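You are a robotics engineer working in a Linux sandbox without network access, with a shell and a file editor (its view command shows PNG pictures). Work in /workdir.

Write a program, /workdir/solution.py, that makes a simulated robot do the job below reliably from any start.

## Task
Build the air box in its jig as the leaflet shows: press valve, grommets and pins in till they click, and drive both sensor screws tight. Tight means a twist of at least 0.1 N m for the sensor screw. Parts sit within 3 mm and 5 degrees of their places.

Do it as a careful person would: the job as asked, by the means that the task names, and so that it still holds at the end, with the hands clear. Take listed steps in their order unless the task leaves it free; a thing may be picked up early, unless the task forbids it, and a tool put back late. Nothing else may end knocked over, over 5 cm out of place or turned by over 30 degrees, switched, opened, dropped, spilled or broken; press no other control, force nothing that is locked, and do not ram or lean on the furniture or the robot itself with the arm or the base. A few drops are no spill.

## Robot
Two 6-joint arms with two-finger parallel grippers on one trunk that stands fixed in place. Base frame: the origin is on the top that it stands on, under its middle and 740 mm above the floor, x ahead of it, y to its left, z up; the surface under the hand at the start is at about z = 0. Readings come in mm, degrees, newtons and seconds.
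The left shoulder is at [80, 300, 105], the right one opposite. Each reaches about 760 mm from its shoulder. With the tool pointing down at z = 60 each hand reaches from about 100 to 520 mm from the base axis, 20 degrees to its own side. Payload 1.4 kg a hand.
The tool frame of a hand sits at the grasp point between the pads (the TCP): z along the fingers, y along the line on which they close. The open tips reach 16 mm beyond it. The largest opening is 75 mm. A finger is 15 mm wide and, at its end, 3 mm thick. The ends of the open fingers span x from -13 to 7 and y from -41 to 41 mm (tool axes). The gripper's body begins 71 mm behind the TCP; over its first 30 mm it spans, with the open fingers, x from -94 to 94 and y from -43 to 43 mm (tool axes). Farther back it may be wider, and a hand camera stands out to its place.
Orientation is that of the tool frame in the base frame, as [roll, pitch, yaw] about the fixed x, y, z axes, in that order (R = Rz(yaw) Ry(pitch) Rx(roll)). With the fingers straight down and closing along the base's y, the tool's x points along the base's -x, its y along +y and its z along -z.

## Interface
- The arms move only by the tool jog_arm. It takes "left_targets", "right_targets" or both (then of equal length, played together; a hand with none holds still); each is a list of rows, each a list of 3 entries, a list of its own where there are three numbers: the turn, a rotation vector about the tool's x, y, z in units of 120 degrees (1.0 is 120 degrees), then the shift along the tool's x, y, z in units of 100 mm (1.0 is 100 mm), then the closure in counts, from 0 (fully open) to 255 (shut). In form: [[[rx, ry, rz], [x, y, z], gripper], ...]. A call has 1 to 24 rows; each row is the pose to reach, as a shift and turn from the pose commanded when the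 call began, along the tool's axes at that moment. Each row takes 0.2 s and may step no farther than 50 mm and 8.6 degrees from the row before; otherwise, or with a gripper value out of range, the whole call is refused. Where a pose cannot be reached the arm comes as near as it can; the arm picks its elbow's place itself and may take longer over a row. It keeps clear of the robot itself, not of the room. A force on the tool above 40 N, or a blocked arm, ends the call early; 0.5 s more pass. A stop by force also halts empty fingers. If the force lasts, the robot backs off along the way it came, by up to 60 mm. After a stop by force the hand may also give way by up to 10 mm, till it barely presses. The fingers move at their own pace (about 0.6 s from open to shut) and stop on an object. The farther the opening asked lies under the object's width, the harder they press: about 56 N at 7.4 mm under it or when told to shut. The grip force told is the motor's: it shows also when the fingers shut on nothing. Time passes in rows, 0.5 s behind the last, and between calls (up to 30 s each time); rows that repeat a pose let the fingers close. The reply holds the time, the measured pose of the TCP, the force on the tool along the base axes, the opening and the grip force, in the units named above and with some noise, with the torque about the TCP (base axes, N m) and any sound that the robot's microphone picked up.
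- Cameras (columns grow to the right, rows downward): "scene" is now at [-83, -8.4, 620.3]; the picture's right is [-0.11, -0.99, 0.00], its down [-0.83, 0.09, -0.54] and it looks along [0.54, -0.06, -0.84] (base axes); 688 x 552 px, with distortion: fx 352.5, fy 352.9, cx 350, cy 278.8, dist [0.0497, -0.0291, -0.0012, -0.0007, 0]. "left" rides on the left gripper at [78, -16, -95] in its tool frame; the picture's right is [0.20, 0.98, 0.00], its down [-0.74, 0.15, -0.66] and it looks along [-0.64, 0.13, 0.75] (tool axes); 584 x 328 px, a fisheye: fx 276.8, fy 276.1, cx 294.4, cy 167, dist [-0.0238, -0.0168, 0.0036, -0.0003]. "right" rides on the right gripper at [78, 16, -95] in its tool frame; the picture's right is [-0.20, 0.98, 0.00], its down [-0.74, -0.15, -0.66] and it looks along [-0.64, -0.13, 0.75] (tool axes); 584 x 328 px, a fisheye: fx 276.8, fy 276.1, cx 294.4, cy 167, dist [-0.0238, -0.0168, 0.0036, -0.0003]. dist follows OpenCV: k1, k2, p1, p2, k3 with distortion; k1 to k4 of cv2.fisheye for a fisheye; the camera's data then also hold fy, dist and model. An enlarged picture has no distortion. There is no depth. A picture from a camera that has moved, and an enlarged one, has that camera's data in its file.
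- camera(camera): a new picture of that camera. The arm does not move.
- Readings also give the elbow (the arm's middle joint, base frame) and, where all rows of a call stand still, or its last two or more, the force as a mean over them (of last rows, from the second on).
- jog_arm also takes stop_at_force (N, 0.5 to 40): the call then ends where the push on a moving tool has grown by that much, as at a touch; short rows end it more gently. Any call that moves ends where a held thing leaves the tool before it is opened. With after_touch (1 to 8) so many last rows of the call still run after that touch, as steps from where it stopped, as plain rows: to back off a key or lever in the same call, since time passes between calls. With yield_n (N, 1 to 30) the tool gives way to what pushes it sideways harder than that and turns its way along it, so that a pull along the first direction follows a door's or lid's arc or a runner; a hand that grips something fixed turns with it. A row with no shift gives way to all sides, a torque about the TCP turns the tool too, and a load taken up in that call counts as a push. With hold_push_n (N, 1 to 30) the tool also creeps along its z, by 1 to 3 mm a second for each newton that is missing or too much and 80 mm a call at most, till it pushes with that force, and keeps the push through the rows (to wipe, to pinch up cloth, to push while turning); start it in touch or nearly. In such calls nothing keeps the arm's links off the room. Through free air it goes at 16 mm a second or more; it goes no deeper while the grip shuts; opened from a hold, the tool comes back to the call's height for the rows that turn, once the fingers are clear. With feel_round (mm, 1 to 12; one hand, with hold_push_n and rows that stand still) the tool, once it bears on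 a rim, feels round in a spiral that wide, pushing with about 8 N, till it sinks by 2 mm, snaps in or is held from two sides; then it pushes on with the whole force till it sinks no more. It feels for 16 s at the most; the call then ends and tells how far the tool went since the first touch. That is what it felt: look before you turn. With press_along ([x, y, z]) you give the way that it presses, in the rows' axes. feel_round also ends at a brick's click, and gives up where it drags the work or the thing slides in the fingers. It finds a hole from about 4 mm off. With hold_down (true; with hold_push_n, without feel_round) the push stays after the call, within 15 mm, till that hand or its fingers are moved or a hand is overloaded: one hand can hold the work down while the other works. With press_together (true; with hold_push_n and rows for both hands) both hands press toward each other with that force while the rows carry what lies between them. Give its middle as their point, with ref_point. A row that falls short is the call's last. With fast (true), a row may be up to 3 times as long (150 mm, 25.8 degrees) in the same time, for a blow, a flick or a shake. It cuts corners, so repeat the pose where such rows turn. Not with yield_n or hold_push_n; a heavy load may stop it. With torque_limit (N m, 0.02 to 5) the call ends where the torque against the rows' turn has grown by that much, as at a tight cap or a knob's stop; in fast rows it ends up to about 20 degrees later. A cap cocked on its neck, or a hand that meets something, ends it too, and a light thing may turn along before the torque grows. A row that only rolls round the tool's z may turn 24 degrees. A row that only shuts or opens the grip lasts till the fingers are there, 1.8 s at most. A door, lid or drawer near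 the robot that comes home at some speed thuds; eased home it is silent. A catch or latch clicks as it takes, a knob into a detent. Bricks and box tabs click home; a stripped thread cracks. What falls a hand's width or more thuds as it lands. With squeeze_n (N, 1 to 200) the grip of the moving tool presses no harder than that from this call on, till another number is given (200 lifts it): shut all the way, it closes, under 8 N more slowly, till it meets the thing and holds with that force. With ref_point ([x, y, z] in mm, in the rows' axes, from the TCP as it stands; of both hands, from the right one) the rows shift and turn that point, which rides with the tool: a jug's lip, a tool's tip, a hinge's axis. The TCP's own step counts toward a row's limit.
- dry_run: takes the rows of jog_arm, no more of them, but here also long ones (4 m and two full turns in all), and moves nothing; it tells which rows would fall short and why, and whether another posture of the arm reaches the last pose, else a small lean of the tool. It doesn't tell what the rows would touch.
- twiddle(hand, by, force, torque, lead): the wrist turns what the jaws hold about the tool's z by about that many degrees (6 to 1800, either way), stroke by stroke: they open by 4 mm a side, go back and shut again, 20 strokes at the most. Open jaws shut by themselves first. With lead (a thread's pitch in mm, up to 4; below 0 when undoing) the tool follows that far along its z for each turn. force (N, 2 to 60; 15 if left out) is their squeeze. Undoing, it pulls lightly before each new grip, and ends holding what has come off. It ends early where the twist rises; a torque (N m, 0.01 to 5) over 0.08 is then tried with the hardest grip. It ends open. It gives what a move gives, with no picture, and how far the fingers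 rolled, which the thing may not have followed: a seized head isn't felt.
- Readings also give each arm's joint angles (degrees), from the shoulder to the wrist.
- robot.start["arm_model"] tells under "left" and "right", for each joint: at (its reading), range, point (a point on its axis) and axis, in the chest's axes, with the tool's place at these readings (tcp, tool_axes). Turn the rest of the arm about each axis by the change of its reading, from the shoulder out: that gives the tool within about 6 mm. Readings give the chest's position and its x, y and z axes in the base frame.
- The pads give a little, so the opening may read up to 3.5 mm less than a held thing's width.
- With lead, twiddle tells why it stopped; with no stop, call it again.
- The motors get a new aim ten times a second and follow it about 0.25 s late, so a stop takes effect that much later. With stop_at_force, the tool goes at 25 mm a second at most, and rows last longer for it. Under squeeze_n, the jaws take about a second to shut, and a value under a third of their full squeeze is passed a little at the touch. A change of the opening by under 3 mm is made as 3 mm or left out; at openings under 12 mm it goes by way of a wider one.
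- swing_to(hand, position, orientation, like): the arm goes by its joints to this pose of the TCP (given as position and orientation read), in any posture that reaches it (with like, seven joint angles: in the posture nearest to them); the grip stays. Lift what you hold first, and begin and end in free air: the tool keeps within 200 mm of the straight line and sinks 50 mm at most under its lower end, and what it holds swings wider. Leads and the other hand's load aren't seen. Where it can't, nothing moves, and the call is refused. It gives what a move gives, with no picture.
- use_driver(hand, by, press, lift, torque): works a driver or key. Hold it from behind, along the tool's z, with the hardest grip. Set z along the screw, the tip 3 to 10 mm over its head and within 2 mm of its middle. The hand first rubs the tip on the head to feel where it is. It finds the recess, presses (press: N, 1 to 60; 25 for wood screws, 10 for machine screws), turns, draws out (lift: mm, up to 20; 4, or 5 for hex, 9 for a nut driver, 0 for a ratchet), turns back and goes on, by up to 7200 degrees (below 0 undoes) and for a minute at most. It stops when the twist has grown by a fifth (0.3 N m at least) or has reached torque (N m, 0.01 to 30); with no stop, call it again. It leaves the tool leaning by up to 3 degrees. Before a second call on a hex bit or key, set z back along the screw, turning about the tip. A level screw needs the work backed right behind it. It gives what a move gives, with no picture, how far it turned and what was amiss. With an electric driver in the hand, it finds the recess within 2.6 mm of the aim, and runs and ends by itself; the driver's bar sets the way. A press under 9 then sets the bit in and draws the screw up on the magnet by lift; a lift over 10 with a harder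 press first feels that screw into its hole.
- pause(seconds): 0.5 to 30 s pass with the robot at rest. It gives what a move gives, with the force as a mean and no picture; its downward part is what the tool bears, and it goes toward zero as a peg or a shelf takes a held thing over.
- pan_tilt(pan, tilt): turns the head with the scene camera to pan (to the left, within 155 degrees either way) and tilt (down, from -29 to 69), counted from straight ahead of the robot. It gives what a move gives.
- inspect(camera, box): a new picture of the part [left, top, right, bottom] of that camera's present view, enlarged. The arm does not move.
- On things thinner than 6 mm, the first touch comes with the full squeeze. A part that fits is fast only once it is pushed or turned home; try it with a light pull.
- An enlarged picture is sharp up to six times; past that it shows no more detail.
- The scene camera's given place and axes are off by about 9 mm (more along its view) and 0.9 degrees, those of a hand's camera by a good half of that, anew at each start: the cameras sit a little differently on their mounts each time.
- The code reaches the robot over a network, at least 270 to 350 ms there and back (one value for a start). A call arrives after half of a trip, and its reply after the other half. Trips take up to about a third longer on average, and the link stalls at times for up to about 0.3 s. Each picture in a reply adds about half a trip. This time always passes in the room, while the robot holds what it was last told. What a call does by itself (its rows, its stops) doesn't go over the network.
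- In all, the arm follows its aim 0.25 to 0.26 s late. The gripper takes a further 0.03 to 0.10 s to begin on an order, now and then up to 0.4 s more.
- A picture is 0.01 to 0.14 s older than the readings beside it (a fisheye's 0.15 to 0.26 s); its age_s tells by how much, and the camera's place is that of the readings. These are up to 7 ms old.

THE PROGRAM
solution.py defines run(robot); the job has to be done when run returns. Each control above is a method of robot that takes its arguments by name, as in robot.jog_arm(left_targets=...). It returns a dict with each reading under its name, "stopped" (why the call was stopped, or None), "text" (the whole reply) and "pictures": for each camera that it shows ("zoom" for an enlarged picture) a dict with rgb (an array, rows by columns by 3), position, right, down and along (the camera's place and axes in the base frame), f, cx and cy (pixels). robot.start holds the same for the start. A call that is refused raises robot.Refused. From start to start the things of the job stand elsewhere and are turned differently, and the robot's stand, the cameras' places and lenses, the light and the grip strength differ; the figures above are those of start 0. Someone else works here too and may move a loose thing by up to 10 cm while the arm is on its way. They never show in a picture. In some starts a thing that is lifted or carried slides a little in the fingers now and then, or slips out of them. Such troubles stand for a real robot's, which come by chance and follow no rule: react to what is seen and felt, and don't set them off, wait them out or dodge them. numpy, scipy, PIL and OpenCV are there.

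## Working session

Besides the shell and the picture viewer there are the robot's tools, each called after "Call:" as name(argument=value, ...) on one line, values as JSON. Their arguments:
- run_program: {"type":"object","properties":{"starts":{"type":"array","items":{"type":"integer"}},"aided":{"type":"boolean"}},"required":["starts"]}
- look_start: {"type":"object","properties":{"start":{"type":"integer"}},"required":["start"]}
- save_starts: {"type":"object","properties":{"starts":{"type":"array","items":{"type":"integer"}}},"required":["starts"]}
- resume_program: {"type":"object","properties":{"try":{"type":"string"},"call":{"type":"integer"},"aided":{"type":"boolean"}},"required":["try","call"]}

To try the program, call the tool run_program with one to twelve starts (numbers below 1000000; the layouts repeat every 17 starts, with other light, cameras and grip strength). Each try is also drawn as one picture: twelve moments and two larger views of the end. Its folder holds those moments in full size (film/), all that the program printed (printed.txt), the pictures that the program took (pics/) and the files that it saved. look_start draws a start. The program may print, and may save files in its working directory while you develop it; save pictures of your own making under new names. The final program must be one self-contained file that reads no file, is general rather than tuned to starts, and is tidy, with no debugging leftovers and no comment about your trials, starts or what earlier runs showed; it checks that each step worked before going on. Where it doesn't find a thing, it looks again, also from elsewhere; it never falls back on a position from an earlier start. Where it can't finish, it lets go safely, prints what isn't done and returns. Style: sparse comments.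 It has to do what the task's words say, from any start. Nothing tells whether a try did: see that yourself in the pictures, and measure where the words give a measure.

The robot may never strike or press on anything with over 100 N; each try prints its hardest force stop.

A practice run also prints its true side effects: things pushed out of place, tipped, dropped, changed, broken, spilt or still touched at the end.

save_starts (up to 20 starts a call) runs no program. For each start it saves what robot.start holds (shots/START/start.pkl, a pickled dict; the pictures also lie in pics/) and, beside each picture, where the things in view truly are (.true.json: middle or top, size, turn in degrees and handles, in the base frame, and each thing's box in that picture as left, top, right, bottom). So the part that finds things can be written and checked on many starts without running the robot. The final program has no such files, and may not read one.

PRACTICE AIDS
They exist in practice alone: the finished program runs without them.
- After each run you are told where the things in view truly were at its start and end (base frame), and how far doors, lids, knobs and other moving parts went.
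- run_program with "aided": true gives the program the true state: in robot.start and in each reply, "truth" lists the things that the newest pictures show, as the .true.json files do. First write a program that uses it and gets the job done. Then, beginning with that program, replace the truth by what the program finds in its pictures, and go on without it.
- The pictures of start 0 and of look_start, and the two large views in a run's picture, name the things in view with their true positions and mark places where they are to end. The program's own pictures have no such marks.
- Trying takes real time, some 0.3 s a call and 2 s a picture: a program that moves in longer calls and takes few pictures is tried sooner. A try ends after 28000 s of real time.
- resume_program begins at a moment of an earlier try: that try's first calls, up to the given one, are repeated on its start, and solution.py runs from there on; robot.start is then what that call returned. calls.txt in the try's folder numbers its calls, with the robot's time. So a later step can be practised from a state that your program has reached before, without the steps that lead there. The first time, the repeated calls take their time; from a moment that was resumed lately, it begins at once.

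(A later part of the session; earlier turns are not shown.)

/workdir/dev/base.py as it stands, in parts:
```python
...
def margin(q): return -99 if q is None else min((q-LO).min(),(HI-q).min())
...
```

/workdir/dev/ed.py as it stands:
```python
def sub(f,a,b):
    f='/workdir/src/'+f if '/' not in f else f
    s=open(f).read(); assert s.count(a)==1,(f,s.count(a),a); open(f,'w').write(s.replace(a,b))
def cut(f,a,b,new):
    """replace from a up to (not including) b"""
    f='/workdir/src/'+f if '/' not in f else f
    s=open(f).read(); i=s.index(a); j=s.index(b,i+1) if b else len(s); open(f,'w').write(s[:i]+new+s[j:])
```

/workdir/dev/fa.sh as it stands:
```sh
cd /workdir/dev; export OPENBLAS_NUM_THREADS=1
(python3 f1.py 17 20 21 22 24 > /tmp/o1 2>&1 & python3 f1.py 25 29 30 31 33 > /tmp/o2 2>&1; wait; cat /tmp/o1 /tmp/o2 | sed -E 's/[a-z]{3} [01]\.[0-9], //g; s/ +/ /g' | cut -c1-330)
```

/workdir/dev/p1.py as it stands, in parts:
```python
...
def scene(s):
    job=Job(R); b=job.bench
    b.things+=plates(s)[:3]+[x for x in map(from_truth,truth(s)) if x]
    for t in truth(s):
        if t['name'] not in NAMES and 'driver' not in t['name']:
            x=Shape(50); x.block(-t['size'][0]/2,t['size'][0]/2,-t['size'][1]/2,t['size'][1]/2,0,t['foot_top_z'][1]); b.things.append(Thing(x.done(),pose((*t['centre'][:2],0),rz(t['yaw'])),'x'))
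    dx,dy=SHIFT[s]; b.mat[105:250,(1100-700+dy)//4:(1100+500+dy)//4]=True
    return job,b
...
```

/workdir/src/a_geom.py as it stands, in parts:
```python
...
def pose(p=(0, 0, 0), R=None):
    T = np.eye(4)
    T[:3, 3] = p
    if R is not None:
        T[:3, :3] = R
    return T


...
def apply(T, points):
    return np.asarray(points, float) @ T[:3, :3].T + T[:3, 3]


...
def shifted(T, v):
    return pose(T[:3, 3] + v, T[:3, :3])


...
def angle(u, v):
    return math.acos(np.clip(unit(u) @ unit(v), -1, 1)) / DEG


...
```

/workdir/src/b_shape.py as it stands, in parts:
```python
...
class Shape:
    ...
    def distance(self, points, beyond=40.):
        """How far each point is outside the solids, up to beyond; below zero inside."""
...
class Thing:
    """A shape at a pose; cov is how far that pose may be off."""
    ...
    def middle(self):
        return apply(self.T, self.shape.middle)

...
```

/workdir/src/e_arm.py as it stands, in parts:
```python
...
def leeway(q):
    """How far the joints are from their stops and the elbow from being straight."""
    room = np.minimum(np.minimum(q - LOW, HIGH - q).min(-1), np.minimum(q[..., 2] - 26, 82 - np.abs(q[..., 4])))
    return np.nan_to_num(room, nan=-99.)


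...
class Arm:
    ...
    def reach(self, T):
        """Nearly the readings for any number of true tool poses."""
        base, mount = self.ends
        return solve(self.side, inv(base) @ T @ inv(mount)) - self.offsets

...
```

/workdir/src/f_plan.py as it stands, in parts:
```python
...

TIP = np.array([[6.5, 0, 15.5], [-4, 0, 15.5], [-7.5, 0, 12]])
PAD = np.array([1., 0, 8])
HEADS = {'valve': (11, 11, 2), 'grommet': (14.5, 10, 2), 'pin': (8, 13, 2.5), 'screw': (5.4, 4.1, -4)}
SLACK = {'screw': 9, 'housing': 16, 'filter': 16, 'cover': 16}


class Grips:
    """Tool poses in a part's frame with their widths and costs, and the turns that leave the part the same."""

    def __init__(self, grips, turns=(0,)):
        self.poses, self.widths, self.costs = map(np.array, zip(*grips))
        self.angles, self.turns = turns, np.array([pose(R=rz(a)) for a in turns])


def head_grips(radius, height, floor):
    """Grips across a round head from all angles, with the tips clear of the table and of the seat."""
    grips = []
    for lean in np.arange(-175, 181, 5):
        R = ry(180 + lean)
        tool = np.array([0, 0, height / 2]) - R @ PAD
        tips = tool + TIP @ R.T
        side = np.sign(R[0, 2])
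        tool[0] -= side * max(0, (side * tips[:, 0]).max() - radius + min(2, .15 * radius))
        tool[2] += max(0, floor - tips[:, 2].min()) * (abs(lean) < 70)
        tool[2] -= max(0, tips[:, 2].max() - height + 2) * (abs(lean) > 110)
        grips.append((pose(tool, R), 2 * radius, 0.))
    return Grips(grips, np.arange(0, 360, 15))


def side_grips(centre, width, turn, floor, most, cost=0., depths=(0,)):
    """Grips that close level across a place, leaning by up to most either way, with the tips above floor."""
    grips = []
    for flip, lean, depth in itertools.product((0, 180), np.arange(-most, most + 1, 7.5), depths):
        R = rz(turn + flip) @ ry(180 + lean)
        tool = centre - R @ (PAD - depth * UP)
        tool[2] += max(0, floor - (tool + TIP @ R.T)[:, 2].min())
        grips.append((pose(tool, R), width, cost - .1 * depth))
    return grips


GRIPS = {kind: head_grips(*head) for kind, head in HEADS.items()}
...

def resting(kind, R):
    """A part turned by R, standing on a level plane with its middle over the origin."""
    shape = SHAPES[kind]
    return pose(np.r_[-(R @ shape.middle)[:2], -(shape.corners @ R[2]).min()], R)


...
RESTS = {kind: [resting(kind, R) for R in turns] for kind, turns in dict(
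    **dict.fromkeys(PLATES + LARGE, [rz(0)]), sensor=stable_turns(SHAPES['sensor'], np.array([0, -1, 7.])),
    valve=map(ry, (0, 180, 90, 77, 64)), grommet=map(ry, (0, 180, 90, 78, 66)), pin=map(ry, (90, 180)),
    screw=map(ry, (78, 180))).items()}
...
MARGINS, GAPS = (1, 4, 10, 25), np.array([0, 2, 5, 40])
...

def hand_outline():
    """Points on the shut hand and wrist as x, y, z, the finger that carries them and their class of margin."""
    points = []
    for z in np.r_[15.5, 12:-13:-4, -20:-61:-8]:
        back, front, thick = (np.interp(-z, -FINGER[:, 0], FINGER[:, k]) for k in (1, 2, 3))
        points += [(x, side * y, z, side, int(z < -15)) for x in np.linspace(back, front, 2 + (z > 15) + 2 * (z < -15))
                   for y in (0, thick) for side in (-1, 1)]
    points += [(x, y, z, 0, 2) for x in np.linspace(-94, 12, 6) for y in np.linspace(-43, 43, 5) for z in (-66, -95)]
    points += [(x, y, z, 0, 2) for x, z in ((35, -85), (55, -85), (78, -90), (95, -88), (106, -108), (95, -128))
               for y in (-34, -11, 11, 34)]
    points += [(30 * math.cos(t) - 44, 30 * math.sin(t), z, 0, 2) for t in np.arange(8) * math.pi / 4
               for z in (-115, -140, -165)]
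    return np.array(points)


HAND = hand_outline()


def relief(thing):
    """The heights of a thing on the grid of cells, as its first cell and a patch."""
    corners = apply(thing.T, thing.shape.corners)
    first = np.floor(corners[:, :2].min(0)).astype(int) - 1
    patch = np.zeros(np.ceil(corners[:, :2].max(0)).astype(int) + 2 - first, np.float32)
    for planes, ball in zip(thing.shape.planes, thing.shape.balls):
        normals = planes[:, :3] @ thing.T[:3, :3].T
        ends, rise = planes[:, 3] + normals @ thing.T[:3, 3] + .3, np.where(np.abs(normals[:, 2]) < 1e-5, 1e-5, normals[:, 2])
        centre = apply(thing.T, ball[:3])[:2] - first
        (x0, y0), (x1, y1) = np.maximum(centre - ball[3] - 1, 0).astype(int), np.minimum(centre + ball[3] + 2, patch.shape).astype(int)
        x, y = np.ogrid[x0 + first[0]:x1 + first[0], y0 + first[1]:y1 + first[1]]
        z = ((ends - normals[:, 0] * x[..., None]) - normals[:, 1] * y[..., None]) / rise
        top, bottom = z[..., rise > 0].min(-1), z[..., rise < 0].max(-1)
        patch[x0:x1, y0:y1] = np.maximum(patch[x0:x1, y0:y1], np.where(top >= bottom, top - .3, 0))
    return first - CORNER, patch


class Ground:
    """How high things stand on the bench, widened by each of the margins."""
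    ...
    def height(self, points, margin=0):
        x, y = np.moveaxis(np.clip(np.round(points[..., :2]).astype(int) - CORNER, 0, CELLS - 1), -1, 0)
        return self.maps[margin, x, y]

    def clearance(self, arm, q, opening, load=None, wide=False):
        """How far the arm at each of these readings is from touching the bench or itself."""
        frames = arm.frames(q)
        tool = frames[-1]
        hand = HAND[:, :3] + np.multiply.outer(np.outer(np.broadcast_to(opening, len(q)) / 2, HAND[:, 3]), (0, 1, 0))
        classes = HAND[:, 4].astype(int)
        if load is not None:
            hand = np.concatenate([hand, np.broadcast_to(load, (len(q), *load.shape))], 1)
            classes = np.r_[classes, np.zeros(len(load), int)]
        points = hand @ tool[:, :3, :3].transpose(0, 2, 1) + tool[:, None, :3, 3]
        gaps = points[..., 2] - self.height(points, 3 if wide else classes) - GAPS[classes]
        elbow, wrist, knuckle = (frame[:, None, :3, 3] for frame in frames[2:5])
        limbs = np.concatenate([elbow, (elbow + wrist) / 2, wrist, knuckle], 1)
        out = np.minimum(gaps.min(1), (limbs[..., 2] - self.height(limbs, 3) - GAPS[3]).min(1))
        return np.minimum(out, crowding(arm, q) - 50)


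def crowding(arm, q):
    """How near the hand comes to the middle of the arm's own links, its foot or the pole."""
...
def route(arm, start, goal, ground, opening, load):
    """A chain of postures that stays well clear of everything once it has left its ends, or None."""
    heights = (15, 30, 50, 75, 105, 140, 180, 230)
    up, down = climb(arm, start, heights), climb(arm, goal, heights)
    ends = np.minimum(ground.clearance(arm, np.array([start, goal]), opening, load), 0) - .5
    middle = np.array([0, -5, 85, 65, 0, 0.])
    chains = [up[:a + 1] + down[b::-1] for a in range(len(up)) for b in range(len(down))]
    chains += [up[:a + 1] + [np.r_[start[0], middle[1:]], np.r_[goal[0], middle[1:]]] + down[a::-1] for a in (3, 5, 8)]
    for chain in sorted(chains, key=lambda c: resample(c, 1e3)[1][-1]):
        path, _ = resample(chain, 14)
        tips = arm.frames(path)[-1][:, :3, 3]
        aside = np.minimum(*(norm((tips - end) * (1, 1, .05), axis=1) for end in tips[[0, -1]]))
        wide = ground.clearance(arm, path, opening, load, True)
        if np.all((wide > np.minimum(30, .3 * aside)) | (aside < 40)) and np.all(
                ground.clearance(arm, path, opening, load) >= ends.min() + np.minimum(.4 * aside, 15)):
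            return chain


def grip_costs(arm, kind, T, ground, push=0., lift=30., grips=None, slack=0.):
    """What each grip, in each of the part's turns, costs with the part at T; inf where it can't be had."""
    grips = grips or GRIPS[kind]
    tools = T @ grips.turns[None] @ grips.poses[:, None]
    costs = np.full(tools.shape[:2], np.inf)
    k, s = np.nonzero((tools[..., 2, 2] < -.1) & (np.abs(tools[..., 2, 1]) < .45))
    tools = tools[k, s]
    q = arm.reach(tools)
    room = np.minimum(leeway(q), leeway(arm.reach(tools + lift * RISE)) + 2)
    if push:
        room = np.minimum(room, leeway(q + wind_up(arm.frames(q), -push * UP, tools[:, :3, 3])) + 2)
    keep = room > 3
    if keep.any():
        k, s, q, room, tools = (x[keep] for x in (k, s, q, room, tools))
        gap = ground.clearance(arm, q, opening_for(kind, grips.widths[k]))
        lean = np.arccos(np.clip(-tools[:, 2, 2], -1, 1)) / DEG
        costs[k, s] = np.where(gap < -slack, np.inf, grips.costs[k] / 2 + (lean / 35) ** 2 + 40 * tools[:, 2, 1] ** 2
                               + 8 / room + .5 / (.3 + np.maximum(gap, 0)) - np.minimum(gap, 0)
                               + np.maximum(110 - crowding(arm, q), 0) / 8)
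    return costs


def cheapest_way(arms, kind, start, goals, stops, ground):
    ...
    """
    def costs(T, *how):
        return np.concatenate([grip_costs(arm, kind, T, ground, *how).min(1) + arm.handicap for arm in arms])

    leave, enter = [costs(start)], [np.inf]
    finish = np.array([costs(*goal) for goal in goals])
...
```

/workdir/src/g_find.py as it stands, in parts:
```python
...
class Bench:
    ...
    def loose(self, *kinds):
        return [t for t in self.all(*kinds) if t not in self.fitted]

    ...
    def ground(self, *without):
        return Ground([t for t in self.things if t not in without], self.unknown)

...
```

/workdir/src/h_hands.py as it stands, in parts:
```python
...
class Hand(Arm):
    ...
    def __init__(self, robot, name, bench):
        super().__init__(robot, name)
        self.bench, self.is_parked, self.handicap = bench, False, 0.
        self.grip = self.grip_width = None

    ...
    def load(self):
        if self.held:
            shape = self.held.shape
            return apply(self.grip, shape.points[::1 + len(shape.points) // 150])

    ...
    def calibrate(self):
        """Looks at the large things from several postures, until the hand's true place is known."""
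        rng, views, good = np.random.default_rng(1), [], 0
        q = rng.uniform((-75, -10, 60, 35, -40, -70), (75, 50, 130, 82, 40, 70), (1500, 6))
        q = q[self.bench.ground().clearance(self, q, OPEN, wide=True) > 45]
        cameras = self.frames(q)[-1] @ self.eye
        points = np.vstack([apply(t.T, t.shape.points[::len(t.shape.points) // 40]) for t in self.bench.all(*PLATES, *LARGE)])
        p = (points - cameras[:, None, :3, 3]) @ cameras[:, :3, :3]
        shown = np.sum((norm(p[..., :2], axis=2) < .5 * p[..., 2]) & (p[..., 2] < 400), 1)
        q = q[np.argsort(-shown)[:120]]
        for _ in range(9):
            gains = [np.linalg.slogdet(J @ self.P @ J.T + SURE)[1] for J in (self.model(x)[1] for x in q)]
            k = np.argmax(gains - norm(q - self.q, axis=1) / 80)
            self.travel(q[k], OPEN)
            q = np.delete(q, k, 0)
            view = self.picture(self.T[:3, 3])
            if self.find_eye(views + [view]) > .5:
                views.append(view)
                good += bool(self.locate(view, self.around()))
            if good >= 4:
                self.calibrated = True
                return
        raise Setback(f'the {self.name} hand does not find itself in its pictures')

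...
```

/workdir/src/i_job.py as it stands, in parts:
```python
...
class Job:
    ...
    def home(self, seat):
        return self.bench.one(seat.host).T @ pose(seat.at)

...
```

```bash
cd /workdir/dev; python3 - <<'EOF'
import sys; sys.path.insert(0,'/workdir/dev')
from ed import *
cut('f_plan.py',"TIP = np.array","def resting(",'''TIP = np.array([[6.5, 0, 15.5], [-4, 0, 15.5], [-7.5, 0, 12]])
PAD = np.array([1., 0, 8])
# Round parts as radius and height of the head, and radius and length of the shank.
HEADS = {'valve': (11, 11, 7, 7.2), 'grommet': (14.5, 10.8, 10, 11), 'pin': (8, 13, 4, 16), 'screw': (5.4, 4.1, 2.9, 14)}
NARROW = 5


def hand_outline():
    """Points on the shut hand and wrist as x, y, z, the finger that carries them and their class of margin."""
    points = []
    for z in np.r_[15.5, 12:-13:-4, -20:-61:-8]:
        back, front, thick = (np.interp(-z, -FINGER[:, 0], FINGER[:, k]) for k in (1, 2, 3))
        points += [(x, side * y, z, side, int(z < -15)) for x in np.linspace(back, front, 2 + (z > 15) + 2 * (z < -15))
                   for y in (0, thick) for side in (-1, 1)]
    points += [(x, y, z, 0, 2) for x in np.linspace(-94, 12, 6) for y in np.linspace(-43, 43, 5) for z in (-66, -95)]
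    points += [(x, y, z, 0, 2) for x, z in ((35, -85), (55, -85), (78, -90), (95, -88), (106, -108), (95, -128))
               for y in (-34, -11, 11, 34)]
    points += [(30 * math.cos(t) - 44, 30 * math.sin(t), z, 0, 2) for t in np.arange(8) * math.pi / 4
               for z in (-115, -140, -165)]
    return np.array(points)


HAND = hand_outline()


def hand_points(opening):
    return HAND[:, :3] + np.multiply.outer(np.multiply.outer(opening / 2, HAND[:, 3]), (0, 1, 0))


def opening_for(kind, width):
    return np.minimum(width + (16 if kind in LARGE else 10 if kind == 'screw' else 12), OPEN)


class Grips:
    """Tool poses in a part's frame with their widths and costs, and the turns that leave the part the same."""

    def __init__(self, grips, turns=(0,), clear_of=None):
        if clear_of:
            grips = [g for g in grips if clear_of.distance(apply(g[0], hand_points(g[1] + 8))).min() > 1]
        self.poses, self.widths, self.costs = map(np.array, zip(*grips))
        self.angles, self.turns = turns, np.array([pose(R=rz(a)) for a in turns])


def reaching(R, centre, beyond):
    """A tool pose with its pads at a point on a lying part's axis and its tips no farther than beyond past the axis."""
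    tool = centre - R @ PAD
    side = np.sign(R[0, 2])
    tool[0] -= side * max(0, (side * (tool + TIP @ R.T)[:, 0]).max() - beyond)
    return pose(tool, R)


def round_grips(radius, height, shank, length):
    """Grips across a round head from all angles, and some across the shank or end to end that only serve to carry."""
    grips, beyond = [], radius - min(2, .15 * radius)
    for lean in np.arange(-175, 181, 5):
        T = reaching(ry(180 + lean), np.array([0, 0, height / 2]), beyond)
        tips = apply(T, TIP)[:, 2]
        T[2, 3] += max(0, (2 if height > 5 else -4) - tips.min()) * (abs(lean) < 70)
        T[2, 3] -= max(0, tips.max() - height + 2) * (abs(lean) > 110)
        grips.append((T, 2 * radius, 0.))
    beyond = min(beyond, shank) if height < 5 else beyond
    for flip in (0, 180):
        grips.append((reaching(ry(90) @ rz(90 + flip), np.array([0, 0, (height - length) / 2]), beyond - 1), height + length, 5.))
        if length > 12:
            grips += [(reaching(ry(90 + lean) @ rz(flip), np.array([0, 0, -.62 * length]), beyond - .7), 2 * shank, 6.)
                      for lean in (-30, -15, 0, 15)]
    return Grips(grips, np.arange(0, 360, 15))


def side_grips(centre, width, turn, floor, most, cost=0., depths=(0,)):
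    """Grips that close level across a place, leaning by up to most either way, with the tips above floor."""
    grips = []
    for flip, depth, lean in itertools.product((0, 180), depths, np.arange(-most, most + 1, 7.5)):
        R = rz(turn + flip) @ ry(180 + lean)
        tool = centre - R @ (PAD - depth * UP)
        tool[2] += max(0, floor - (tool + TIP @ R.T)[:, 2].min())
        grips.append((pose(tool, R), width, cost - .1 * depth))
    return grips


def on_tips(foot, R, x):
    """A tool pose whose lowest corner is level with foot, and whose end is over it at x."""
    tool = foot - R @ (x, 0, TIP[0, 2])
    tool[2] += foot[2] - (tool + TIP @ R.T)[:, 2].min()
    return pose(tool, R)


GRIPS = {kind: round_grips(*sizes) for kind, sizes in HEADS.items()}
GRIPS['housing'] = Grips(
    [g for a in (-1, 1) for g in side_grips(np.array([0, 65.8 * a, 60]), 3.6, 0, 57, 37.5)
     + side_grips(np.array([96.5 * a, 0, 60]), 3.2, 90, 57, 37.5, 3)] + side_grips(np.array([0, 83, 26]), 38, 90, 10, 7.5, 4),
    clear_of=SHAPES['housing'])
GRIPS['filter'] = Grips(side_grips(np.array([0, 0, 46]), 12, 0, 41, 52.5)
                        + side_grips(np.array([0, 0, 46]), 50, 90, 41, 52.5, 1), (0, 180), SHAPES['filter'])
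GRIPS['cover'] = Grips(side_grips(np.array([-6, 0, 50]), 36, 0, 42, 60) + side_grips(np.array([54, 0, 65]), 44, 90, 59, 60, 1.5),
                       clear_of=SHAPES['cover'])
GRIPS['sensor'] = Grips(side_grips(np.array([0, 0, 14]), 23.2, 90, 7, 90, 0, (0, -5))
                        + side_grips(np.array([0, -6.2, 14]), 34.5, 0, 7, 90, 1, (0, -5)))
# The shut fingers with their lowest corner on the origin.
TOUCHES = Grips([(on_tips(np.zeros(3), ry(180 + lean), np.interp(lean, (-10, 10), (6.5, -4))), 0, 0.)
                 for lean in range(-50, 51, 10)], np.arange(0, 360, 15))


''')
cut('f_plan.py','''def hand_outline():
    """Points on the shut hand and wrist as x, y, z, the finger that carries them and their class of margin."""
    points = []
    for z in np.r_[15.5, 12:-13:-4, -20:-61:-8]:
        back, front, thick = (np.interp(-z, -FINGER[:, 0], FINGER[:, k]) for k in (1, 2, 3))
        points += [(x, side * y, z, side, int(z < -15)) for x in np.linspace(back, front, 2 + (z > 15) + 2 * (z < -15))
                   for y in (0, thick) for side in (-1, 1)]
    points += [(x, y, z, 0, 2) for x in np.linspace(-94, 12, 6) for y in np.linspace(-43, 43, 5) for z in (-66, -95)]
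    points += [(x, y, z, 0, 2) for x, z in ((35, -85), (55, -85), (78, -90), (95, -88), (106, -108), (95, -128))
               for y in (-34, -11, 11, 34)]
    points += [(30 * math.cos(t) - 44, 30 * math.sin(t), z, 0, 2) for t in np.arange(8) * math.pi / 4
               for z in (-115, -140, -165)]
    return np.array(points)


HAND = hand_outline()


def relief''','(thing):\n    """The heights','def relief')
sub('f_plan.py',"hand = HAND[:, :3] + np.multiply.outer(np.outer(np.broadcast_to(opening, len(q)) / 2, HAND[:, 3]), (0, 1, 0))","hand = hand_points(np.broadcast_to(opening, len(q)))")
sub('f_plan.py','''        gap = ground.clearance(arm, q, opening_for(kind, grips.widths[k]))
''','''        gap = ground.clearance(arm, q, opening_for(kind, grips.widths[k]))
        tight = (gap < 0) & (gap > -60)
        if tight.any():
            gap[tight] = ground.clearance(arm, q[tight], grips.widths[k[tight]] + NARROW)
''')
sub('f_plan.py',"+ np.maximum(110 - crowding(arm, q), 0) / 8)","+ 3 * tight + np.maximum(110 - crowding(arm, q), 0) / 8)")
EOF
cat > /tmp/t.py <<'EOF'
import sys; sys.path.insert(0,'/workdir/dev')
from p1 import *
for k,g in GRIPS.items(): print(k,len(g.poses),[(round(w),round(angle(T[:3,2],-UP)*np.sign(T[2,0]))) for T,w in zip(g.poses,g.widths)] if k in LARGE else '')
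print(TOUCHES.poses[[0,5,10]][:,:3,3],[ (apply(T,TIP)) for T in TOUCHES.poses[[0,10]]])
EOF
python3 /tmp/t.py | cut -c1-900
export OPENBLAS_NUM_THREADS=1; (python3 p1.py 0 1 2 3 4 5 6 7 8 > /tmp/o1 2>&1 & python3 p1.py 9 10 11 12 13 14 15 16 > /tmp/o2 2>&1; wait; cat /tmp/o1 /tmp/o2)
```

```text
valve 74 
grommet 74 
pin 82 
screw 82 
housing 87 [(4, -38), (4, -30), (4, -23), (4, -15), (4, -8), (4, 0), (4, 8), (4, 15), (4, 23), (4, 30), (4, -38), (4, -30), (4, -23), (4, -15), (4, -8), (4, 0), (4, 8), (4, 15), (4, 23), (4, 30), (3, -38), (3, -30), (3, -23), (3, -15), (3, -8), (3, 0), (3, 8), (3, 15), (3, 23), (3, 30), (3, 38), (3, -38), (3, -30), (3, -23), (3, -15), (3, -8), (3, 0), (3, 8), (3, 15), (3, 23), (3, 30), (3, 38), (4, -38), (4, -30), (4, -23), (4, -15), (4, -8), (4, 0), (4, 8), (4, 15), (4, 23), (4, 30), (4, -38), (4, -30), (4, -23), (4, -15), (4, -8), (4, 0), (4, 8), (4, 15), (4, 23), (4, 30), (3, -38), (3, -30), (3, -23), (3, -15), (3, -8), (3, 0), (3, 8), (3, 15), (3, 23), (3, 30), (3, 38), (3, -38), (3, -30), (3, -23), (3, -15), (3, -8), (3, 0), (3, 8), (3, 15), (3, 23), (3, 30), (3, 38), (38, -8), (38, 0), (38, 8)]
filter 56 [(12, -53), (12, -45), (12, -38), (12, -30), (12, -23), (12, -15), (12, -8), (12, 0), (12, 8), (12, 15), (12, 23), (12, 30), (12, 38), (12, 45), (12, -53), (12, -45), (12, -38), (12, -30), (12, -23), (12, -15), (12, -8), (12, 0), (12, 8), (12, 15), (12, 23), (12, 30), (12, 38), (12, 45), (50, -53), (50, -45), (50, -38), (50, -30), (50, -23), (50, -15), (50, -8), (50, 0), (50, 8), (50, 15), (50, 23), (50, 30), (50, 38), (50, 45), (50, -53), (50, -45), (50, -38), (50, -30), (50, -23), (50, -15), (50, -8), (50, 0), (50, 8), (50, 15), (50, 23), (50, 30), (50, 38), (50, 45)]
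cover 57 [(36, -60), (36, -53), (36, -45), (36, -38), (36, -30), (36, -23), (36, -15), (36, -8), (36, 0), (36, 8), (36, 23), (36, -53), (36, -45), (36, -38), (36, -30), (36, -23), (36, -15), (36, -8), (36, 0), (36, 8), (36, 15), (36, 23), (36, 30), (36, 38), (36, 45), (44, -60), (44, -53), (44, -45), (44, -38), (44, -30), (44, -23), (44, -15), (44, -8), (44, 0), (44, 8), (44, 15), (44, 23), (44, 30), (44, 38), (44, 45), (44, 53), (44, -60), (44, -53), (44, -45), (44, -38), (44, -30), (44, -23), (44, -15), (44, -8), (44, 0), (44, 8), (44, 15), (44, 23), (44, 30), (44, 38), (44, 45), (44, 53)]
sensor 200 
[[-7.7   0.   14.94]
 [ 1.25  0.   15.5 ]
 [ 9.3   0.   13.46]] [array([[ 0.  ,  0.  ,  0.  ],
       [ 6.75,  0.  ,  8.04],
       [ 6.32,  0.  , 12.97]]), array([[-6.75,  0.  ,  8.47],
       [ 0.  ,  0.  ,  0.43],
       [ 4.93,  0.  ,  0.  ]])]
0 12s gro 14 l140@[396,356] l60 | pin 19 r90@[149,29] l60 | pin 23 l115@[111,-57] r45 | scr 12 r65@[148,23] l60
1 11s pin 14 r130@[148,30] l45 | pin 19 l95@[147,29] r60 | !!screw[ 301. -262.    4.]([0, 0, 42, 0]) | !!screw[ 208. -161.    4.]([0, 0, 27, 108])
2 9s !!pin[228.  25.   8.]([0, 0, 22, 103]) | pin 12 r65 | !!screw[ 189. -327.    4.]([0, 0, 6, 101])
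3 11s !!pin[193. 687.   8.]([17, 0, 123, 0]) | !!pin[213. 334.   8.]([0, 0, 216, 45]) | pin 13 l115@[281,-205] r55 | !!screw[168.  50.   4.]([21, 10, 0, 0])
4 15s !!clear screw | !!cover[ 526. -672.   39.]([0, 4, 1, 21]) | pin 18 l75@[287,215] l55 | pin 12 l85@[288,218] l55 | !!pin[268. 132.   8.]([3, 0, 0, 122]) | !!screw[ 323. -415.   16.]([0, 0, 18, 0]) | !!screw[ 200. -395.    4.]([0, 0, 0, 87])
5 9s pin 14 l100@[102,636] l55 | scr 12 l80@[75,540] l40
6 5s pin 20 r90@[372,-278] r60
7 11s pin 17 r90@[121,77] l60 | sen 17 r53@[98,-619] r23 | scr 11 r75@[148,23] l60 | !!screw[ 174. -195.    4.]([0, 0, 27, 108])
8 13s !!pin[230. 379.   8.]([0, 0, 267, 99]) | pin 18 l90@[408,302] l55 | pin 13 l85@[160,-110] r60 | scr 12 r65@[160,-107] l40 | !!screw[ 314. -130.    4.]([0, 0, 66, 97])
9 12s pin 16 l105@[287,377] l55 | pin 18 r90@[121,117] l65 | scr 13 r50@[85,108] l50 | !!screw[ 180. -234.    4.]([0, 0, 14, 114])
10 8s pin 21 l95@[263,429] l55 | pin 22 l90@[162,52] r60
11 10s cov 9 r15@[436,-420] r8 | !!pin[234. 285.   8.]([0, 0, 1, 160]) | scr 14 r80@[85,108] l50
12 12s pin 12 l70 | pin 12 r95@[169,-19] l65 | pin 15 l95@[157,71] r60 | scr 11 r80@[171,-17] l50
13 14s val 22 l140@[412,294] l50@[380,384] l10 | pin 12 r90@[148,30] l45 | pin 15 l55@[86,92] r55 | scr 11 r75@[148,23] l60
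14 11s cov 11 r23@[460,-568] r30 | pin 12 l110@[265,427] l60 | pin 21 l75@[263,429] l55 | scr 11 r75@[148,31] l60
15 12s cov 11 r15@[460,-568] r23 | pin 12 r100@[148,26] r45 | pin 13 r80@[148,30] l45 | pin 17 l70@[86,92] r55 | scr 11 r75@[148,23] l60
16 17s val 28 r135@[101,-63] r50@[176,-620] r5 | !!pin[438. -70.   8.]([0, 0, 107, 233]) | pin 16 l120@[384,330] l55 | pin 13 r95@[82,-640] r55 | scr 17 r75@[171,-17] l50 | !!screw[ 156. -255.    4.]([0, 0, 6, 101])
```

```bash
cd /workdir/dev; cat > p3.py <<'EOF'
from p1 import *
def why(job,t,T,lift=30):
    b=job.bench; g=b.ground(t); G=GRIPS[t.kind]
    tools=(T@G.turns[None]@G.poses[:,None]); k,s_=np.nonzero((tools[...,2,2]<-.1)&(np.abs(tools[...,2,1])<.45)); tools=tools[k,s_]
    for a in job.hands:
        q=a.reach(tools); ok=leeway(q)>3
        if not ok.any(): continue
        gap=g.clearance(a,q[ok],G.widths[k[ok]]+NARROW); up=leeway(a.reach(tools[ok]+lift*RISE))
        for i in np.argsort(-gap)[:4]:
            P=apply(tools[ok][i],hand_points(G.widths[k[ok]][i]+NARROW)); cl=HAND[:,4].astype(int); gp=P[:,2]-g.height(P,cl)-GAPS[cl]; j=gp.argmin()
            print('    ',a.name[0],'k',k[ok][i],'lean',round(angle(tools[ok][i][:3,2],-UP)),'gap',gap[i].round(1),'up',up[i].round(),'pt',HAND[j,:3],'at',P[j].round(),gp[j].round(1),'crowd',crowding(a,q[ok][i:i+1]).round())
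if __name__=='__main__':
  for s,c in eval(sys.argv[1]):
    job,b=scene(s); t=min(b.loose(*GRIPS),key=lambda t:norm(t.middle[:2]-c))
    print(s,t.kind,t.middle,t.T[:3,2], [(o.kind,o.middle.round()) for o in b.things if o is not t and o.shape.distance(apply(inv(o.T),t.middle[None]))[0]<35])
    why(job,t,t.T)
EOF
python3 p3.py "[(1,(301,-262)),(1,(208,-161)),(2,(228,25)),(2,(189,-327)),(3,(213,334)),(4,(323,-415)),(4,(200,-395)),(8,(230,379)),(16,(438,-70))]"
```

```text
1 screw [ 301. -262.    4.] [0.14 0.97 0.21] [('jig', array([ 335., -100.,   27.])), ('stand', array([ 295., -390.,   59.]))]
     l k 45 lean 31 gap -31.0 up -5.0 pt [  7.   0. -12.] at [ 293. -237.   23.] -31.0 crowd [128.]
     l k 44 lean 35 gap -32.4 up 19.0 pt [  7.   0. -12.] at [ 293. -236.   22.] -32.4 crowd [127.]
     l k 43 lean 38 gap -36.5 up 4.0 pt [ 95.  11. -88.] at [ 332. -123.   28.] -36.5 crowd [124.]
     l k 43 lean 40 gap -38.1 up 31.0 pt [ 95. -11. -88.] at [ 312. -120.   26.] -38.1 crowd [126.]
     r k 81 lean 3 gap 1.8 up 21.0 pt [ 6.5  0.  15.5] at [ 296. -261.    2.] 1.8 crowd [128.]
     r k 74 lean 27 gap 0.4 up 33.0 pt [ 6.5  0.  15.5] at [ 295. -268.    0.] 0.4 crowd [117.]
     r k 81 lean 15 gap -0.2 up 17.0 pt [ 6.5  2.8 15.5] at [ 308. -262.   -0.] -0.2 crowd [128.]
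     r k 81 lean 15 gap -0.2 up 15.0 pt [ 6.5 -2.8 15.5] at [ 294. -260.   -0.] -0.2 crowd [127.]
1 screw [ 208. -161.    4.] [-0.68 -0.7   0.21] []
     l k 81 lean 3 gap 1.8 up 4.0 pt [ 6.5  0.  15.5] at [ 212. -165.    2.] 1.8 crowd [128.]
     l k 51 lean 2 gap 1.5 up 5.0 pt [-4.   0.  15.5] at [ 213. -167.    1.] 1.5 crowd [128.]
     l k 19 lean 2 gap 1.4 up -99.0 pt [ 6.5  0.  15.5] at [ 213. -167.    1.] 1.4 crowd [121.]
     l k 52 lean 7 gap 0.7 up 6.0 pt [-4.   0.  15.5] at [ 212. -168.    1.] 0.7 crowd [127.]
     r k 81 lean 3 gap 1.8 up 33.0 pt [ 6.5  0.  15.5] at [ 212. -165.    2.] 1.8 crowd [81.]
     r k 50 lean 3 gap 1.7 up 33.0 pt [ 6.5  0.  15.5] at [ 206. -174.    2.] 1.7 crowd [71.]
     r k 49 lean 8 gap 1.5 up 36.0 pt [ 6.5  0.  15.5] at [ 206. -174.    2.] 1.5 crowd [62.]
     r k 51 lean 2 gap 1.5 up 29.0 pt [-4.   0.  15.5] at [ 213. -167.    1.] 1.5 crowd [79.]
2 pin [228.  25.   8.] [-0.39 -0.92  0.  ] [('rack', array([295., 105.,   9.]))]
     l k 23 lean 33 gap -8.1 up 12.0 pt [ 6.5  2.8 15.5] at [239.  17.  10.] -8.1 crowd [117.]
     l k 22 lean 29 gap -8.8 up 17.0 pt [ 6.5  2.8 15.5] at [239.  17.   9.] -8.8 crowd [118.]
     l k 24 lean 38 gap -9.1 up 6.0 pt [-72.8 -43.  -66. ] at [140. -63.  17.] -9.1 crowd [105.]
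     l k 21 lean 25 gap -11.4 up 23.0 pt [ 1.25  2.8  15.5 ] at [239.  15.   7.] -11.4 crowd [119.]
     r k 47 lean 33 gap -2.0 up 52.0 pt [ 6.5  2.8 15.5] at [212.  17.  -2.] -2.0 crowd [124.]
     r k 46 lean 38 gap -2.0 up 46.0 pt [ 6.5  2.8 15.5] at [213.  17.  -2.] -2.0 crowd [125.]
     r k 48 lean 29 gap -2.0 up 57.0 pt [ 6.5  2.8 15.5] at [212.  16.  -2.] -2.0 crowd [124.]
     r k 45 lean 42 gap -2.0 up 40.0 pt [ 6.5  2.8 15.5] at [213.  18.  -2.] -2.0 crowd [125.]
2 screw [ 189. -327.    4.] [0.97 0.1  0.21] []
     l k 72 lean 61 gap -52.3 up 55.0 pt [-51.6 -43.  -95. ] at [ 119. -266.   93.] -52.3 crowd [128.]
     l k 72 lean 46 gap -53.1 up 25.0 pt [-30.4 -43.  -95. ] at [ 121. -279.   92.] -53.1 crowd [127.]
     l k 72 lean 75 gap -76.5 up 52.0 pt [ 106.  -34. -108.] at [ 155. -185.  -71.] -76.5 crowd [128.]
     r k 72 lean 12 gap -0.8 up 27.0 pt [-4.  -2.8 15.5] at [ 176. -333.   -1.] -0.8 crowd [65.]
     r k 72 lean 19 gap -2.0 up 26.0 pt [-4.  -2.8 15.5] at [ 176. -333.   -2.] -2.0 crowd [58.]
     r k 72 lean 32 gap -3.0 up 22.0 pt [-4.  -2.8 15.5] at [ 176. -332.   -3.] -3.0 crowd [49.]
     r k 22 lean 19 gap -8.3 up 19.0 pt [-79.14   0.   -52.  ] at [ 290. -331.   48.] -8.3 crowd [52.]
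3 pin [213. 334.   8.] [0.98 0.19 0.  ] [('jig', array([335., 300.,  27.]))]
     l k 72 lean 0 gap 2.2 up 26.0 pt [ 6.5  0.  15.5] at [195. 336.   2.] 2.2 crowd [97.]
     l k 77 lean 0 gap 2.2 up 26.0 pt [-4.   2.8 15.5] at [193. 335.   2.] 2.2 crowd [95.]
     l k 76 lean 15 gap 1.9 up 20.0 pt [-4.   2.8 15.5] at [206. 342.   2.] 1.9 crowd [61.]
     l k 18 lean 5 gap 1.2 up 27.0 pt [-4.   0.  15.5] at [223. 347.   1.] 1.2 crowd [60.]
     r k 77 lean 60 gap -83.1 up 38.0 pt [ 106.  -34. -108.] at [276. 189. -24.] -83.1 crowd [122.]
     r k 77 lean 75 gap -109.8 up 51.0 pt [ 95.  34. -88.] at [202. 211. -58.] -109.8 crowd [119.]
     r k 2 lean 76 gap -214.3 up -1.0 pt [ 106.  -34. -108.] at [ 83. 294. -69.] -214.3 crowd [91.]
     r k 1 lean 80 gap -226.2 up 9.0 pt [ 106.  -34. -108.] at [ 89. 298. -81.] -226.2 crowd [89.]
4 screw [ 323. -415.   16.] [-0.3   0.93  0.22] [('jig', array([ 335., -300.,   27.]))]
     l k 36 lean 72 gap -83.0 up -2.0 pt [ 106.  -34. -108.] at [ 268. -273.  -50.] -83.0 crowd [129.]
     l k 35 lean 77 gap -93.2 up 15.0 pt [ 95. -11. -88.] at [ 299. -293.  -55.] -93.2 crowd [129.]
     l k 35 lean 77 gap -95.2 up 14.0 pt [ 95.  34. -88.] at [ 317. -287.  -56.] -95.2 crowd [128.]
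     l k 35 lean 77 gap -97.8 up 14.0 pt [ 106.   34. -108.] at [ 282. -274.  -67.] -97.8 crowd [128.]
     r k 81 lean 15 gap -3.7 up 15.0 pt [-26.6   12.42 -28.  ] at [ 361. -434.   52.] -3.7 crowd [126.]
     r k 79 lean 28 gap -6.7 up 4.0 pt [  7.87  -9.81 -20.  ] at [ 312. -431.   49.] -6.7 crowd [123.]
     r k 81 lean 2 gap -6.8 up 28.0 pt [  7.87  -9.81 -20.  ] at [ 308. -417.   49.] -6.8 crowd [129.]
     r k 80 lean 13 gap -6.8 up 17.0 pt [  7.87  -9.81 -20.  ] at [ 310. -424.   49.] -6.8 crowd [126.]
4 screw [ 200. -395.    4.] [ 0.94 -0.27  0.21] []
     l k 72 lean 61 gap -56.7 up 11.0 pt [ 95.  11. -88.] at [ 254. -270.  -24.] -56.7 crowd [124.]
     l k 72 lean 75 gap -95.1 up 36.0 pt [ 106.   11. -108.] at [ 264. -263.  -62.] -95.1 crowd [121.]
     r k 20 lean 3 gap 1.6 up 28.0 pt [-4.   0.  15.5] at [ 212. -390.    2.] 1.6 crowd [52.]
     r k 21 lean 8 gap 1.4 up 25.0 pt [-4.   0.  15.5] at [ 212. -390.    1.] 1.4 crowd [60.]
     r k 76 lean 15 gap -0.3 up 24.0 pt [-4.  -2.8 15.5] at [ 198. -402.   -0.] -0.3 crowd [62.]
     r k 72 lean 12 gap -0.8 up 31.0 pt [-4.  -2.8 15.5] at [ 186. -396.   -1.] -0.8 crowd [93.]
8 pin [230. 379.   8.] [-0.33 -0.95  0.  ] [('rack', array([295., 355.,   9.]))]
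     l k 45 lean 42 gap -13.1 up 18.0 pt [ 6.5 -2.8 15.5] at [240. 363.   5.] -13.1 crowd [77.]
     l k 47 lean 33 gap -13.1 up 21.0 pt [ 6.5 -2.8 15.5] at [239. 361.   5.] -13.1 crowd [83.]
     l k 25 lean 42 gap -13.1 up 13.0 pt [-4.   2.8 15.5] at [240. 363.   5.] -13.1 crowd [82.]
     l k 46 lean 38 gap -13.1 up 19.0 pt [ 6.5 -2.8 15.5] at [240. 362.   5.] -13.1 crowd [79.]
     r k 43 lean 52 gap -16.1 up -99.0 pt [ 1.25 -2.8  15.5 ] at [239. 369.   2.] -16.1 crowd [127.]
     r k 42 lean 55 gap -16.9 up 13.0 pt [ 95. -34. -88.] at [215. 231. -12.] -16.9 crowd [128.]
     r k 42 lean 56 gap -25.1 up 9.0 pt [ 95.  34. -88.] at [157. 251. -20.] -25.1 crowd [124.]
     r k 42 lean 56 gap -25.1 up 17.0 pt [ 95. -34. -88.] at [209. 233. -20.] -25.1 crowd [127.]
16 pin [438. -70.   8.] [ 0.36 -0.93  0.  ] [('jig', array([ 335., -200.,   27.]))]
     l k 77 lean 30 gap -3.2 up 6.0 pt [ 78.  34. -90.] at [317. -80.  56.] -3.2 crowd [117.]
     l k 14 lean 21 gap -3.8 up 11.0 pt [ 6.73 -4.62  4.  ] at [424. -77.   8.] -3.8 crowd [126.]
     l k 74 lean 21 gap -5.6 up 24.0 pt [ 6.67 -3.96  8.  ] at [423. -61.   6.] -5.6 crowd [126.]
     l k 13 lean 25 gap -6.0 up 28.0 pt [ 95.  11. -88.] at [393.  34.  69.] -6.0 crowd [127.]
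     r k 49 lean 20 gap 1.2 up 19.0 pt [ 6.5  0.  15.5] at [452. -76.   1.] 1.2 crowd [121.]
     r k 47 lean 30 gap 1.2 up 19.0 pt [ 6.5  0.  15.5] at [453. -79.   1.] 1.2 crowd [116.]
     r k 17 lean 0 gap 1.2 up 17.0 pt [-4.   2.8 15.5] at [455. -77.   1.] 1.2 crowd [129.]
     r k 16 lean 5 gap 1.2 up 16.0 pt [ 6.5  2.8 15.5] at [452. -68.   1.] 1.2 crowd [127.]
```

```bash
cd /workdir/dev; python3 - <<'EOF'
import sys; sys.path.insert(0,'/workdir/dev')
from ed import *
sub('f_plan.py','''    def clearance(self, arm, q, opening, load=None, wide=False):''','''    def clearance(self, arm, q, opening, load=None, care=0):''')
sub('f_plan.py','''        """How far the arm at each of these readings is from touching the bench or itself."""''','''        """How far the arm at each of these readings is from touching the bench or itself; care shifts the margins."""''')
sub('f_plan.py',"gaps = points[..., 2] - self.height(points, 3 if wide else classes) - GAPS[classes]","gaps = points[..., 2] - self.height(points, np.clip(classes + care, 0, 3)) - GAPS[classes]")
sub('f_plan.py',"wide = ground.clearance(arm, path, opening, load, True)","wide = ground.clearance(arm, path, opening, load, 3)")
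sub('h_hands.py',"OPEN, wide=True)","OPEN, care=3)")
sub('f_plan.py',"tight = (gap < 0) & (gap > -60)","tight = gap < -slack")
sub('f_plan.py',"grips.widths[k[tight]] + NARROW)","grips.widths[k[tight]] + NARROW, care=-1)")
sub('f_plan.py',"- np.minimum(gap, 0)\n","- 2 * np.minimum(gap, 0)\n")
sub('f_plan.py','''        grips.append((reaching(ry(90) @ rz(90 + flip), np.array([0, 0, (height - length) / 2]), beyond - 1), height + length, 5.))
''','''        endwise = reaching(ry(90) @ rz(90 + flip), np.array([0, 0, (height - length) / 2]), beyond - 1)
        grips += [(endwise @ pose((-x, 0, 0)), height + length, 5 + x) for x in (0, 3.5)]
''')
sub('f_plan.py','''    def costs(T, *how):
        return np.concatenate([grip_costs(arm, kind, T, ground, *how).min(1) + arm.handicap for arm in arms])

    leave, enter = [costs(start)], [np.inf]''','''    def costs(T, *how, **options):
        return np.concatenate([grip_costs(arm, kind, T, ground, *how, **options).min(1) + arm.handicap[kind] for arm in arms])

    leave, enter = [costs(start, slack=2.5)], [np.inf]''')
sub('h_hands.py',"self.bench, self.is_parked, self.handicap = bench, False, 0.","self.bench, self.is_parked = bench, False\n        self.handicap = {kind: np.zeros(len(grips.poses)) for kind, grips in GRIPS.items()}")
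EOF
cat > /tmp/t.py <<'EOF'
import sys; sys.path.insert(0,'/workdir/dev')
from p3 import *
for s in (3,6,0,4):
    job,b=scene(s)
    for seat in SEATS:
        c=b.loose(seat.kind)
        if not c: continue
        t=c[0]; goal=job.home(seat); g=b.ground(t)
        if seat.kind in('pin','screw'):
            G=GRIPS[t.kind]
            print(s,seat.kind,goal[:3,3].round(),[(a.name[0],[(int(k)*5-175) for k in np.nonzero(np.isfinite(grip_costs(a,t.kind,goal,g,seat.push,seat.lift).min(1)))[0][[0,-1]]]) for a in job.hands if np.isfinite(grip_costs(a,t.kind,goal,g,seat.push,seat.lift)).any()])
            if s==3 and seat.at[0]==-53: why(job,t,goal,15)
        t.T=goal; b.fitted.append(t)
    for kind in ('pin','screw'):
        T=shifted(RESTS[kind][0],(330,480+SHIFT[s][1]-100,0)); g=Ground([],b.unknown)
        ks=set()
        for y in range(0,360,45): ks|=set(np.nonzero(np.isfinite(grip_costs(job.hands[0],kind,pose((250,500,0),rz(y))@RESTS[kind][0],g).min(1)))[0])
        if s==3: print(kind,sorted(int(k)*5-175 for k in ks if k<72))
EOF
python3 /tmp/t.py | cut -c1-300
```

```text
3 pin [255. 360.  88.] [('l', [-75, 80]), ('r', [-65, -60])]
3 pin [415. 360.  88.] [('l', [-55, 35])]
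3 pin [255. 240.  88.] [('l', [-80, 65]), ('r', [-80, -35])]
3 pin [415. 240.  88.] [('l', [-55, 35]), ('r', [-65, -50])]
3 screw [335. 353. 150.] []
     l k 36 lean 5 gap 3.0 up 1.0 pt [-4.   0.  15.5] at [341. 361. 146.] 3.0 crowd [121.]
     l k 37 lean 10 gap 3.0 up 1.0 pt [-4.   0.  15.5] at [341. 361. 146.] 3.0 crowd [120.]
     l k 39 lean 20 gap 3.0 up 0.0 pt [-4.   0.  15.5] at [341. 360. 146.] 3.0 crowd [117.]
     l k 38 lean 15 gap 3.0 up 1.0 pt [-4.   0.  15.5] at [341. 360. 146.] 3.0 crowd [119.]
     r k 20 lean 75 gap -24.9 up 14.0 pt [ 106.  -34. -108.] at [258. 228.  81.] -24.9 crowd [121.]
     r k 21 lean 70 gap -25.5 up 12.0 pt [ 55. -34. -85.] at [309. 241. 134.] -25.5 crowd [127.]
     r k 77 lean 75 gap -35.7 up 19.0 pt [ 106.  -34. -108.] at [256. 226.  70.] -35.7 crowd [120.]
     r k 19 lean 80 gap -38.3 up 25.0 pt [ 95. -34. -88.] at [278. 248.  77.] -38.3 crowd [120.]
3 screw [335. 305. 150.] [('l', [-80, 60]), ('r', [-80, -60])]
pin [-135, -130, -125, -120, -115, -110, -105, -100, -95, -90, -85, -80, -75, -70, -65, -60, -55, 45, 50, 55, 60, 65, 70, 75, 80, 85, 90, 95, 100, 105, 110, 115, 120, 125]
screw [-110, -105, -100, -95, -90, -85, -80, -75, -70, -65, -60, -55, -50, -45, -40, 35, 40, 45, 50, 55, 60, 65, 70, 75, 80, 85, 90, 95, 100, 105, 110]
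6 pin [255. 260.  88.] [('l', [-75, 80]), ('r', [-80, -40])]
6 pin [415. 260.  88.] [('l', [-65, 55])]
6 pin [255. 140.  88.] [('l', [-80, 70]), ('r', [-75, 70])]
6 screw [335. 253. 150.] [('l', [-65, 65])]
6 screw [335. 205. 150.] [('l', [-80, 60]), ('r', [-80, 65])]
0 pin [255. -40.  88.] [('l', [-80, 75]), ('r', [-80, 80])]
0 pin [415. -40.  88.] [('l', [-65, 60]), ('r', [-50, 35])]
0 pin [ 255. -160.   88.] [('l', [-80, 65]), ('r', [-80, 75])]
0 pin [ 415. -160.   88.] [('r', [-65, 55])]
0 screw [335. -47. 150.] [('l', [-80, 55])]
4 pin [ 255. -240.   88.] [('l', [-80, -35]), ('r', [-80, 75])]
4 pin [ 415. -240.   88.] [('l', [-65, -50]), ('r', [-55, 35])]
4 pin [ 255. -360.   88.] [('l', [-80, -60]), ('r', [-80, 65])]
4 pin [ 415. -360.   88.] [('r', [-55, 35])]
4 screw [ 335. -247.  150.] [('l', [-80, -50])]
4 screw [ 335. -295.  150.] [('r', [-80, 60])]
```

```bash
cd /workdir/dev; cat > /tmp/t.py <<'EOF'
import sys; sys.path.insert(0,'/workdir/dev')
from p3 import *
for s,ai in ((3,0),(4,1)):
    job,b=scene(s)
    for seat in SEATS[:-2]:
        c=b.loose(seat.kind)
        if c: c[0].T=job.home(seat); b.fitted.append(c[0])
    if not b.all('sensor'): b.things.append(Thing(SHAPES['sensor'],job.home(SEATS[-3]),'sensor'))
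    g=b.ground(); a=job.hands[ai]; T=job.home(SEATS[-2]); G=GRIPS['screw']
    for k in range(23,48,2):
        tools=np.array([T@pose(R=rz(y))@G.poses[k] for y in range(0,360,7)]); q=a.reach(tools); up=leeway(a.reach(tools+13*RISE)); gap=g.clearance(a,np.nan_to_num(q),15.8,care=-1)
        print(f'{k*5-175:4d}',''.join('.' if u<0 else 'x' if p<0 else str(min(9,int(u))) for u,p in zip(up,gap)))
EOF
python3 /tmp/t.py | cut -c1-300; python3 -c "
import pickle; s=pickle.load(open('/workdir/shots/0/start.pkl','rb')); print([j['range'] for j in s['arm_model']['left']['joints']] if 'joints' in s['arm_model']['left'] else s['arm_model']['left'].keys())"
```

```text
 -60 .....xxxxxxxxxxxxxxxxxxxx...........................
 -50 ....xxxxxxxxxxxxxxxxxxxxx...........................
 -40 ....xxxxxxxxxxxxxxxxxxxxxx..........................
 -30 ...xxxxxxxxxxxxxxxxxxxxxxx..........................
 -20 ...xxxxxxxxxxxxxxxxxxxxxxxx.........................
 -10 ..xxxxxxxxxxxxxxxxxxxxxxxxxx........................
   0 xxxxxxxxxxxxxx..xxxxxxxxxxxxxxxxx...............xxxx
  10 xxx........................01xxxxx..............xxxx
  20 xx..........................0xxxxx.............xxxxx
  30 x............................xxxxxx...........xxxxxx
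  40 x............................xxxxxx...........xxxxxx
  50 ..............................xxxxx...........xxxxxx
  60 ..............................xxxxx...........xxxxx.
 -60 .....xxxxxxxxxxxxxxxxxxxx...........................
 -50 ....xxxxxxxxxxxxxxxxxxxxx...........................
 -40 ....xxxxxxxxxxxxxxxxxxxxxx..........................
 -30 ...xxxxxxxxxxxxxxxxxxxxxxx..........................
 -20 ...xxxxxxxxxxxxxxxxxxxxxxxx.........................
 -10 ..xxxxxxxxxxxxxxxxxxxxxxxxxx........................
   0 xxxxxxxxxxxxxx..xxxxxxxxxxxxxxxxx...............xxxx
  10 xxx........................01xxxxx..............xxxx
  20 xx..........................0xxxxx.............xxxxx
  30 x............................xxxxxx...........xxxxxx
  40 x............................xxxxxx...........xxxxxx
  50 ..............................xxxxx...........xxxxxx
  60 ..............................xxxxx...........xxxxx.
dict_keys(['at', 'range', 'point', 'axis', 'slides', 'tcp', 'tool_axes'])
```

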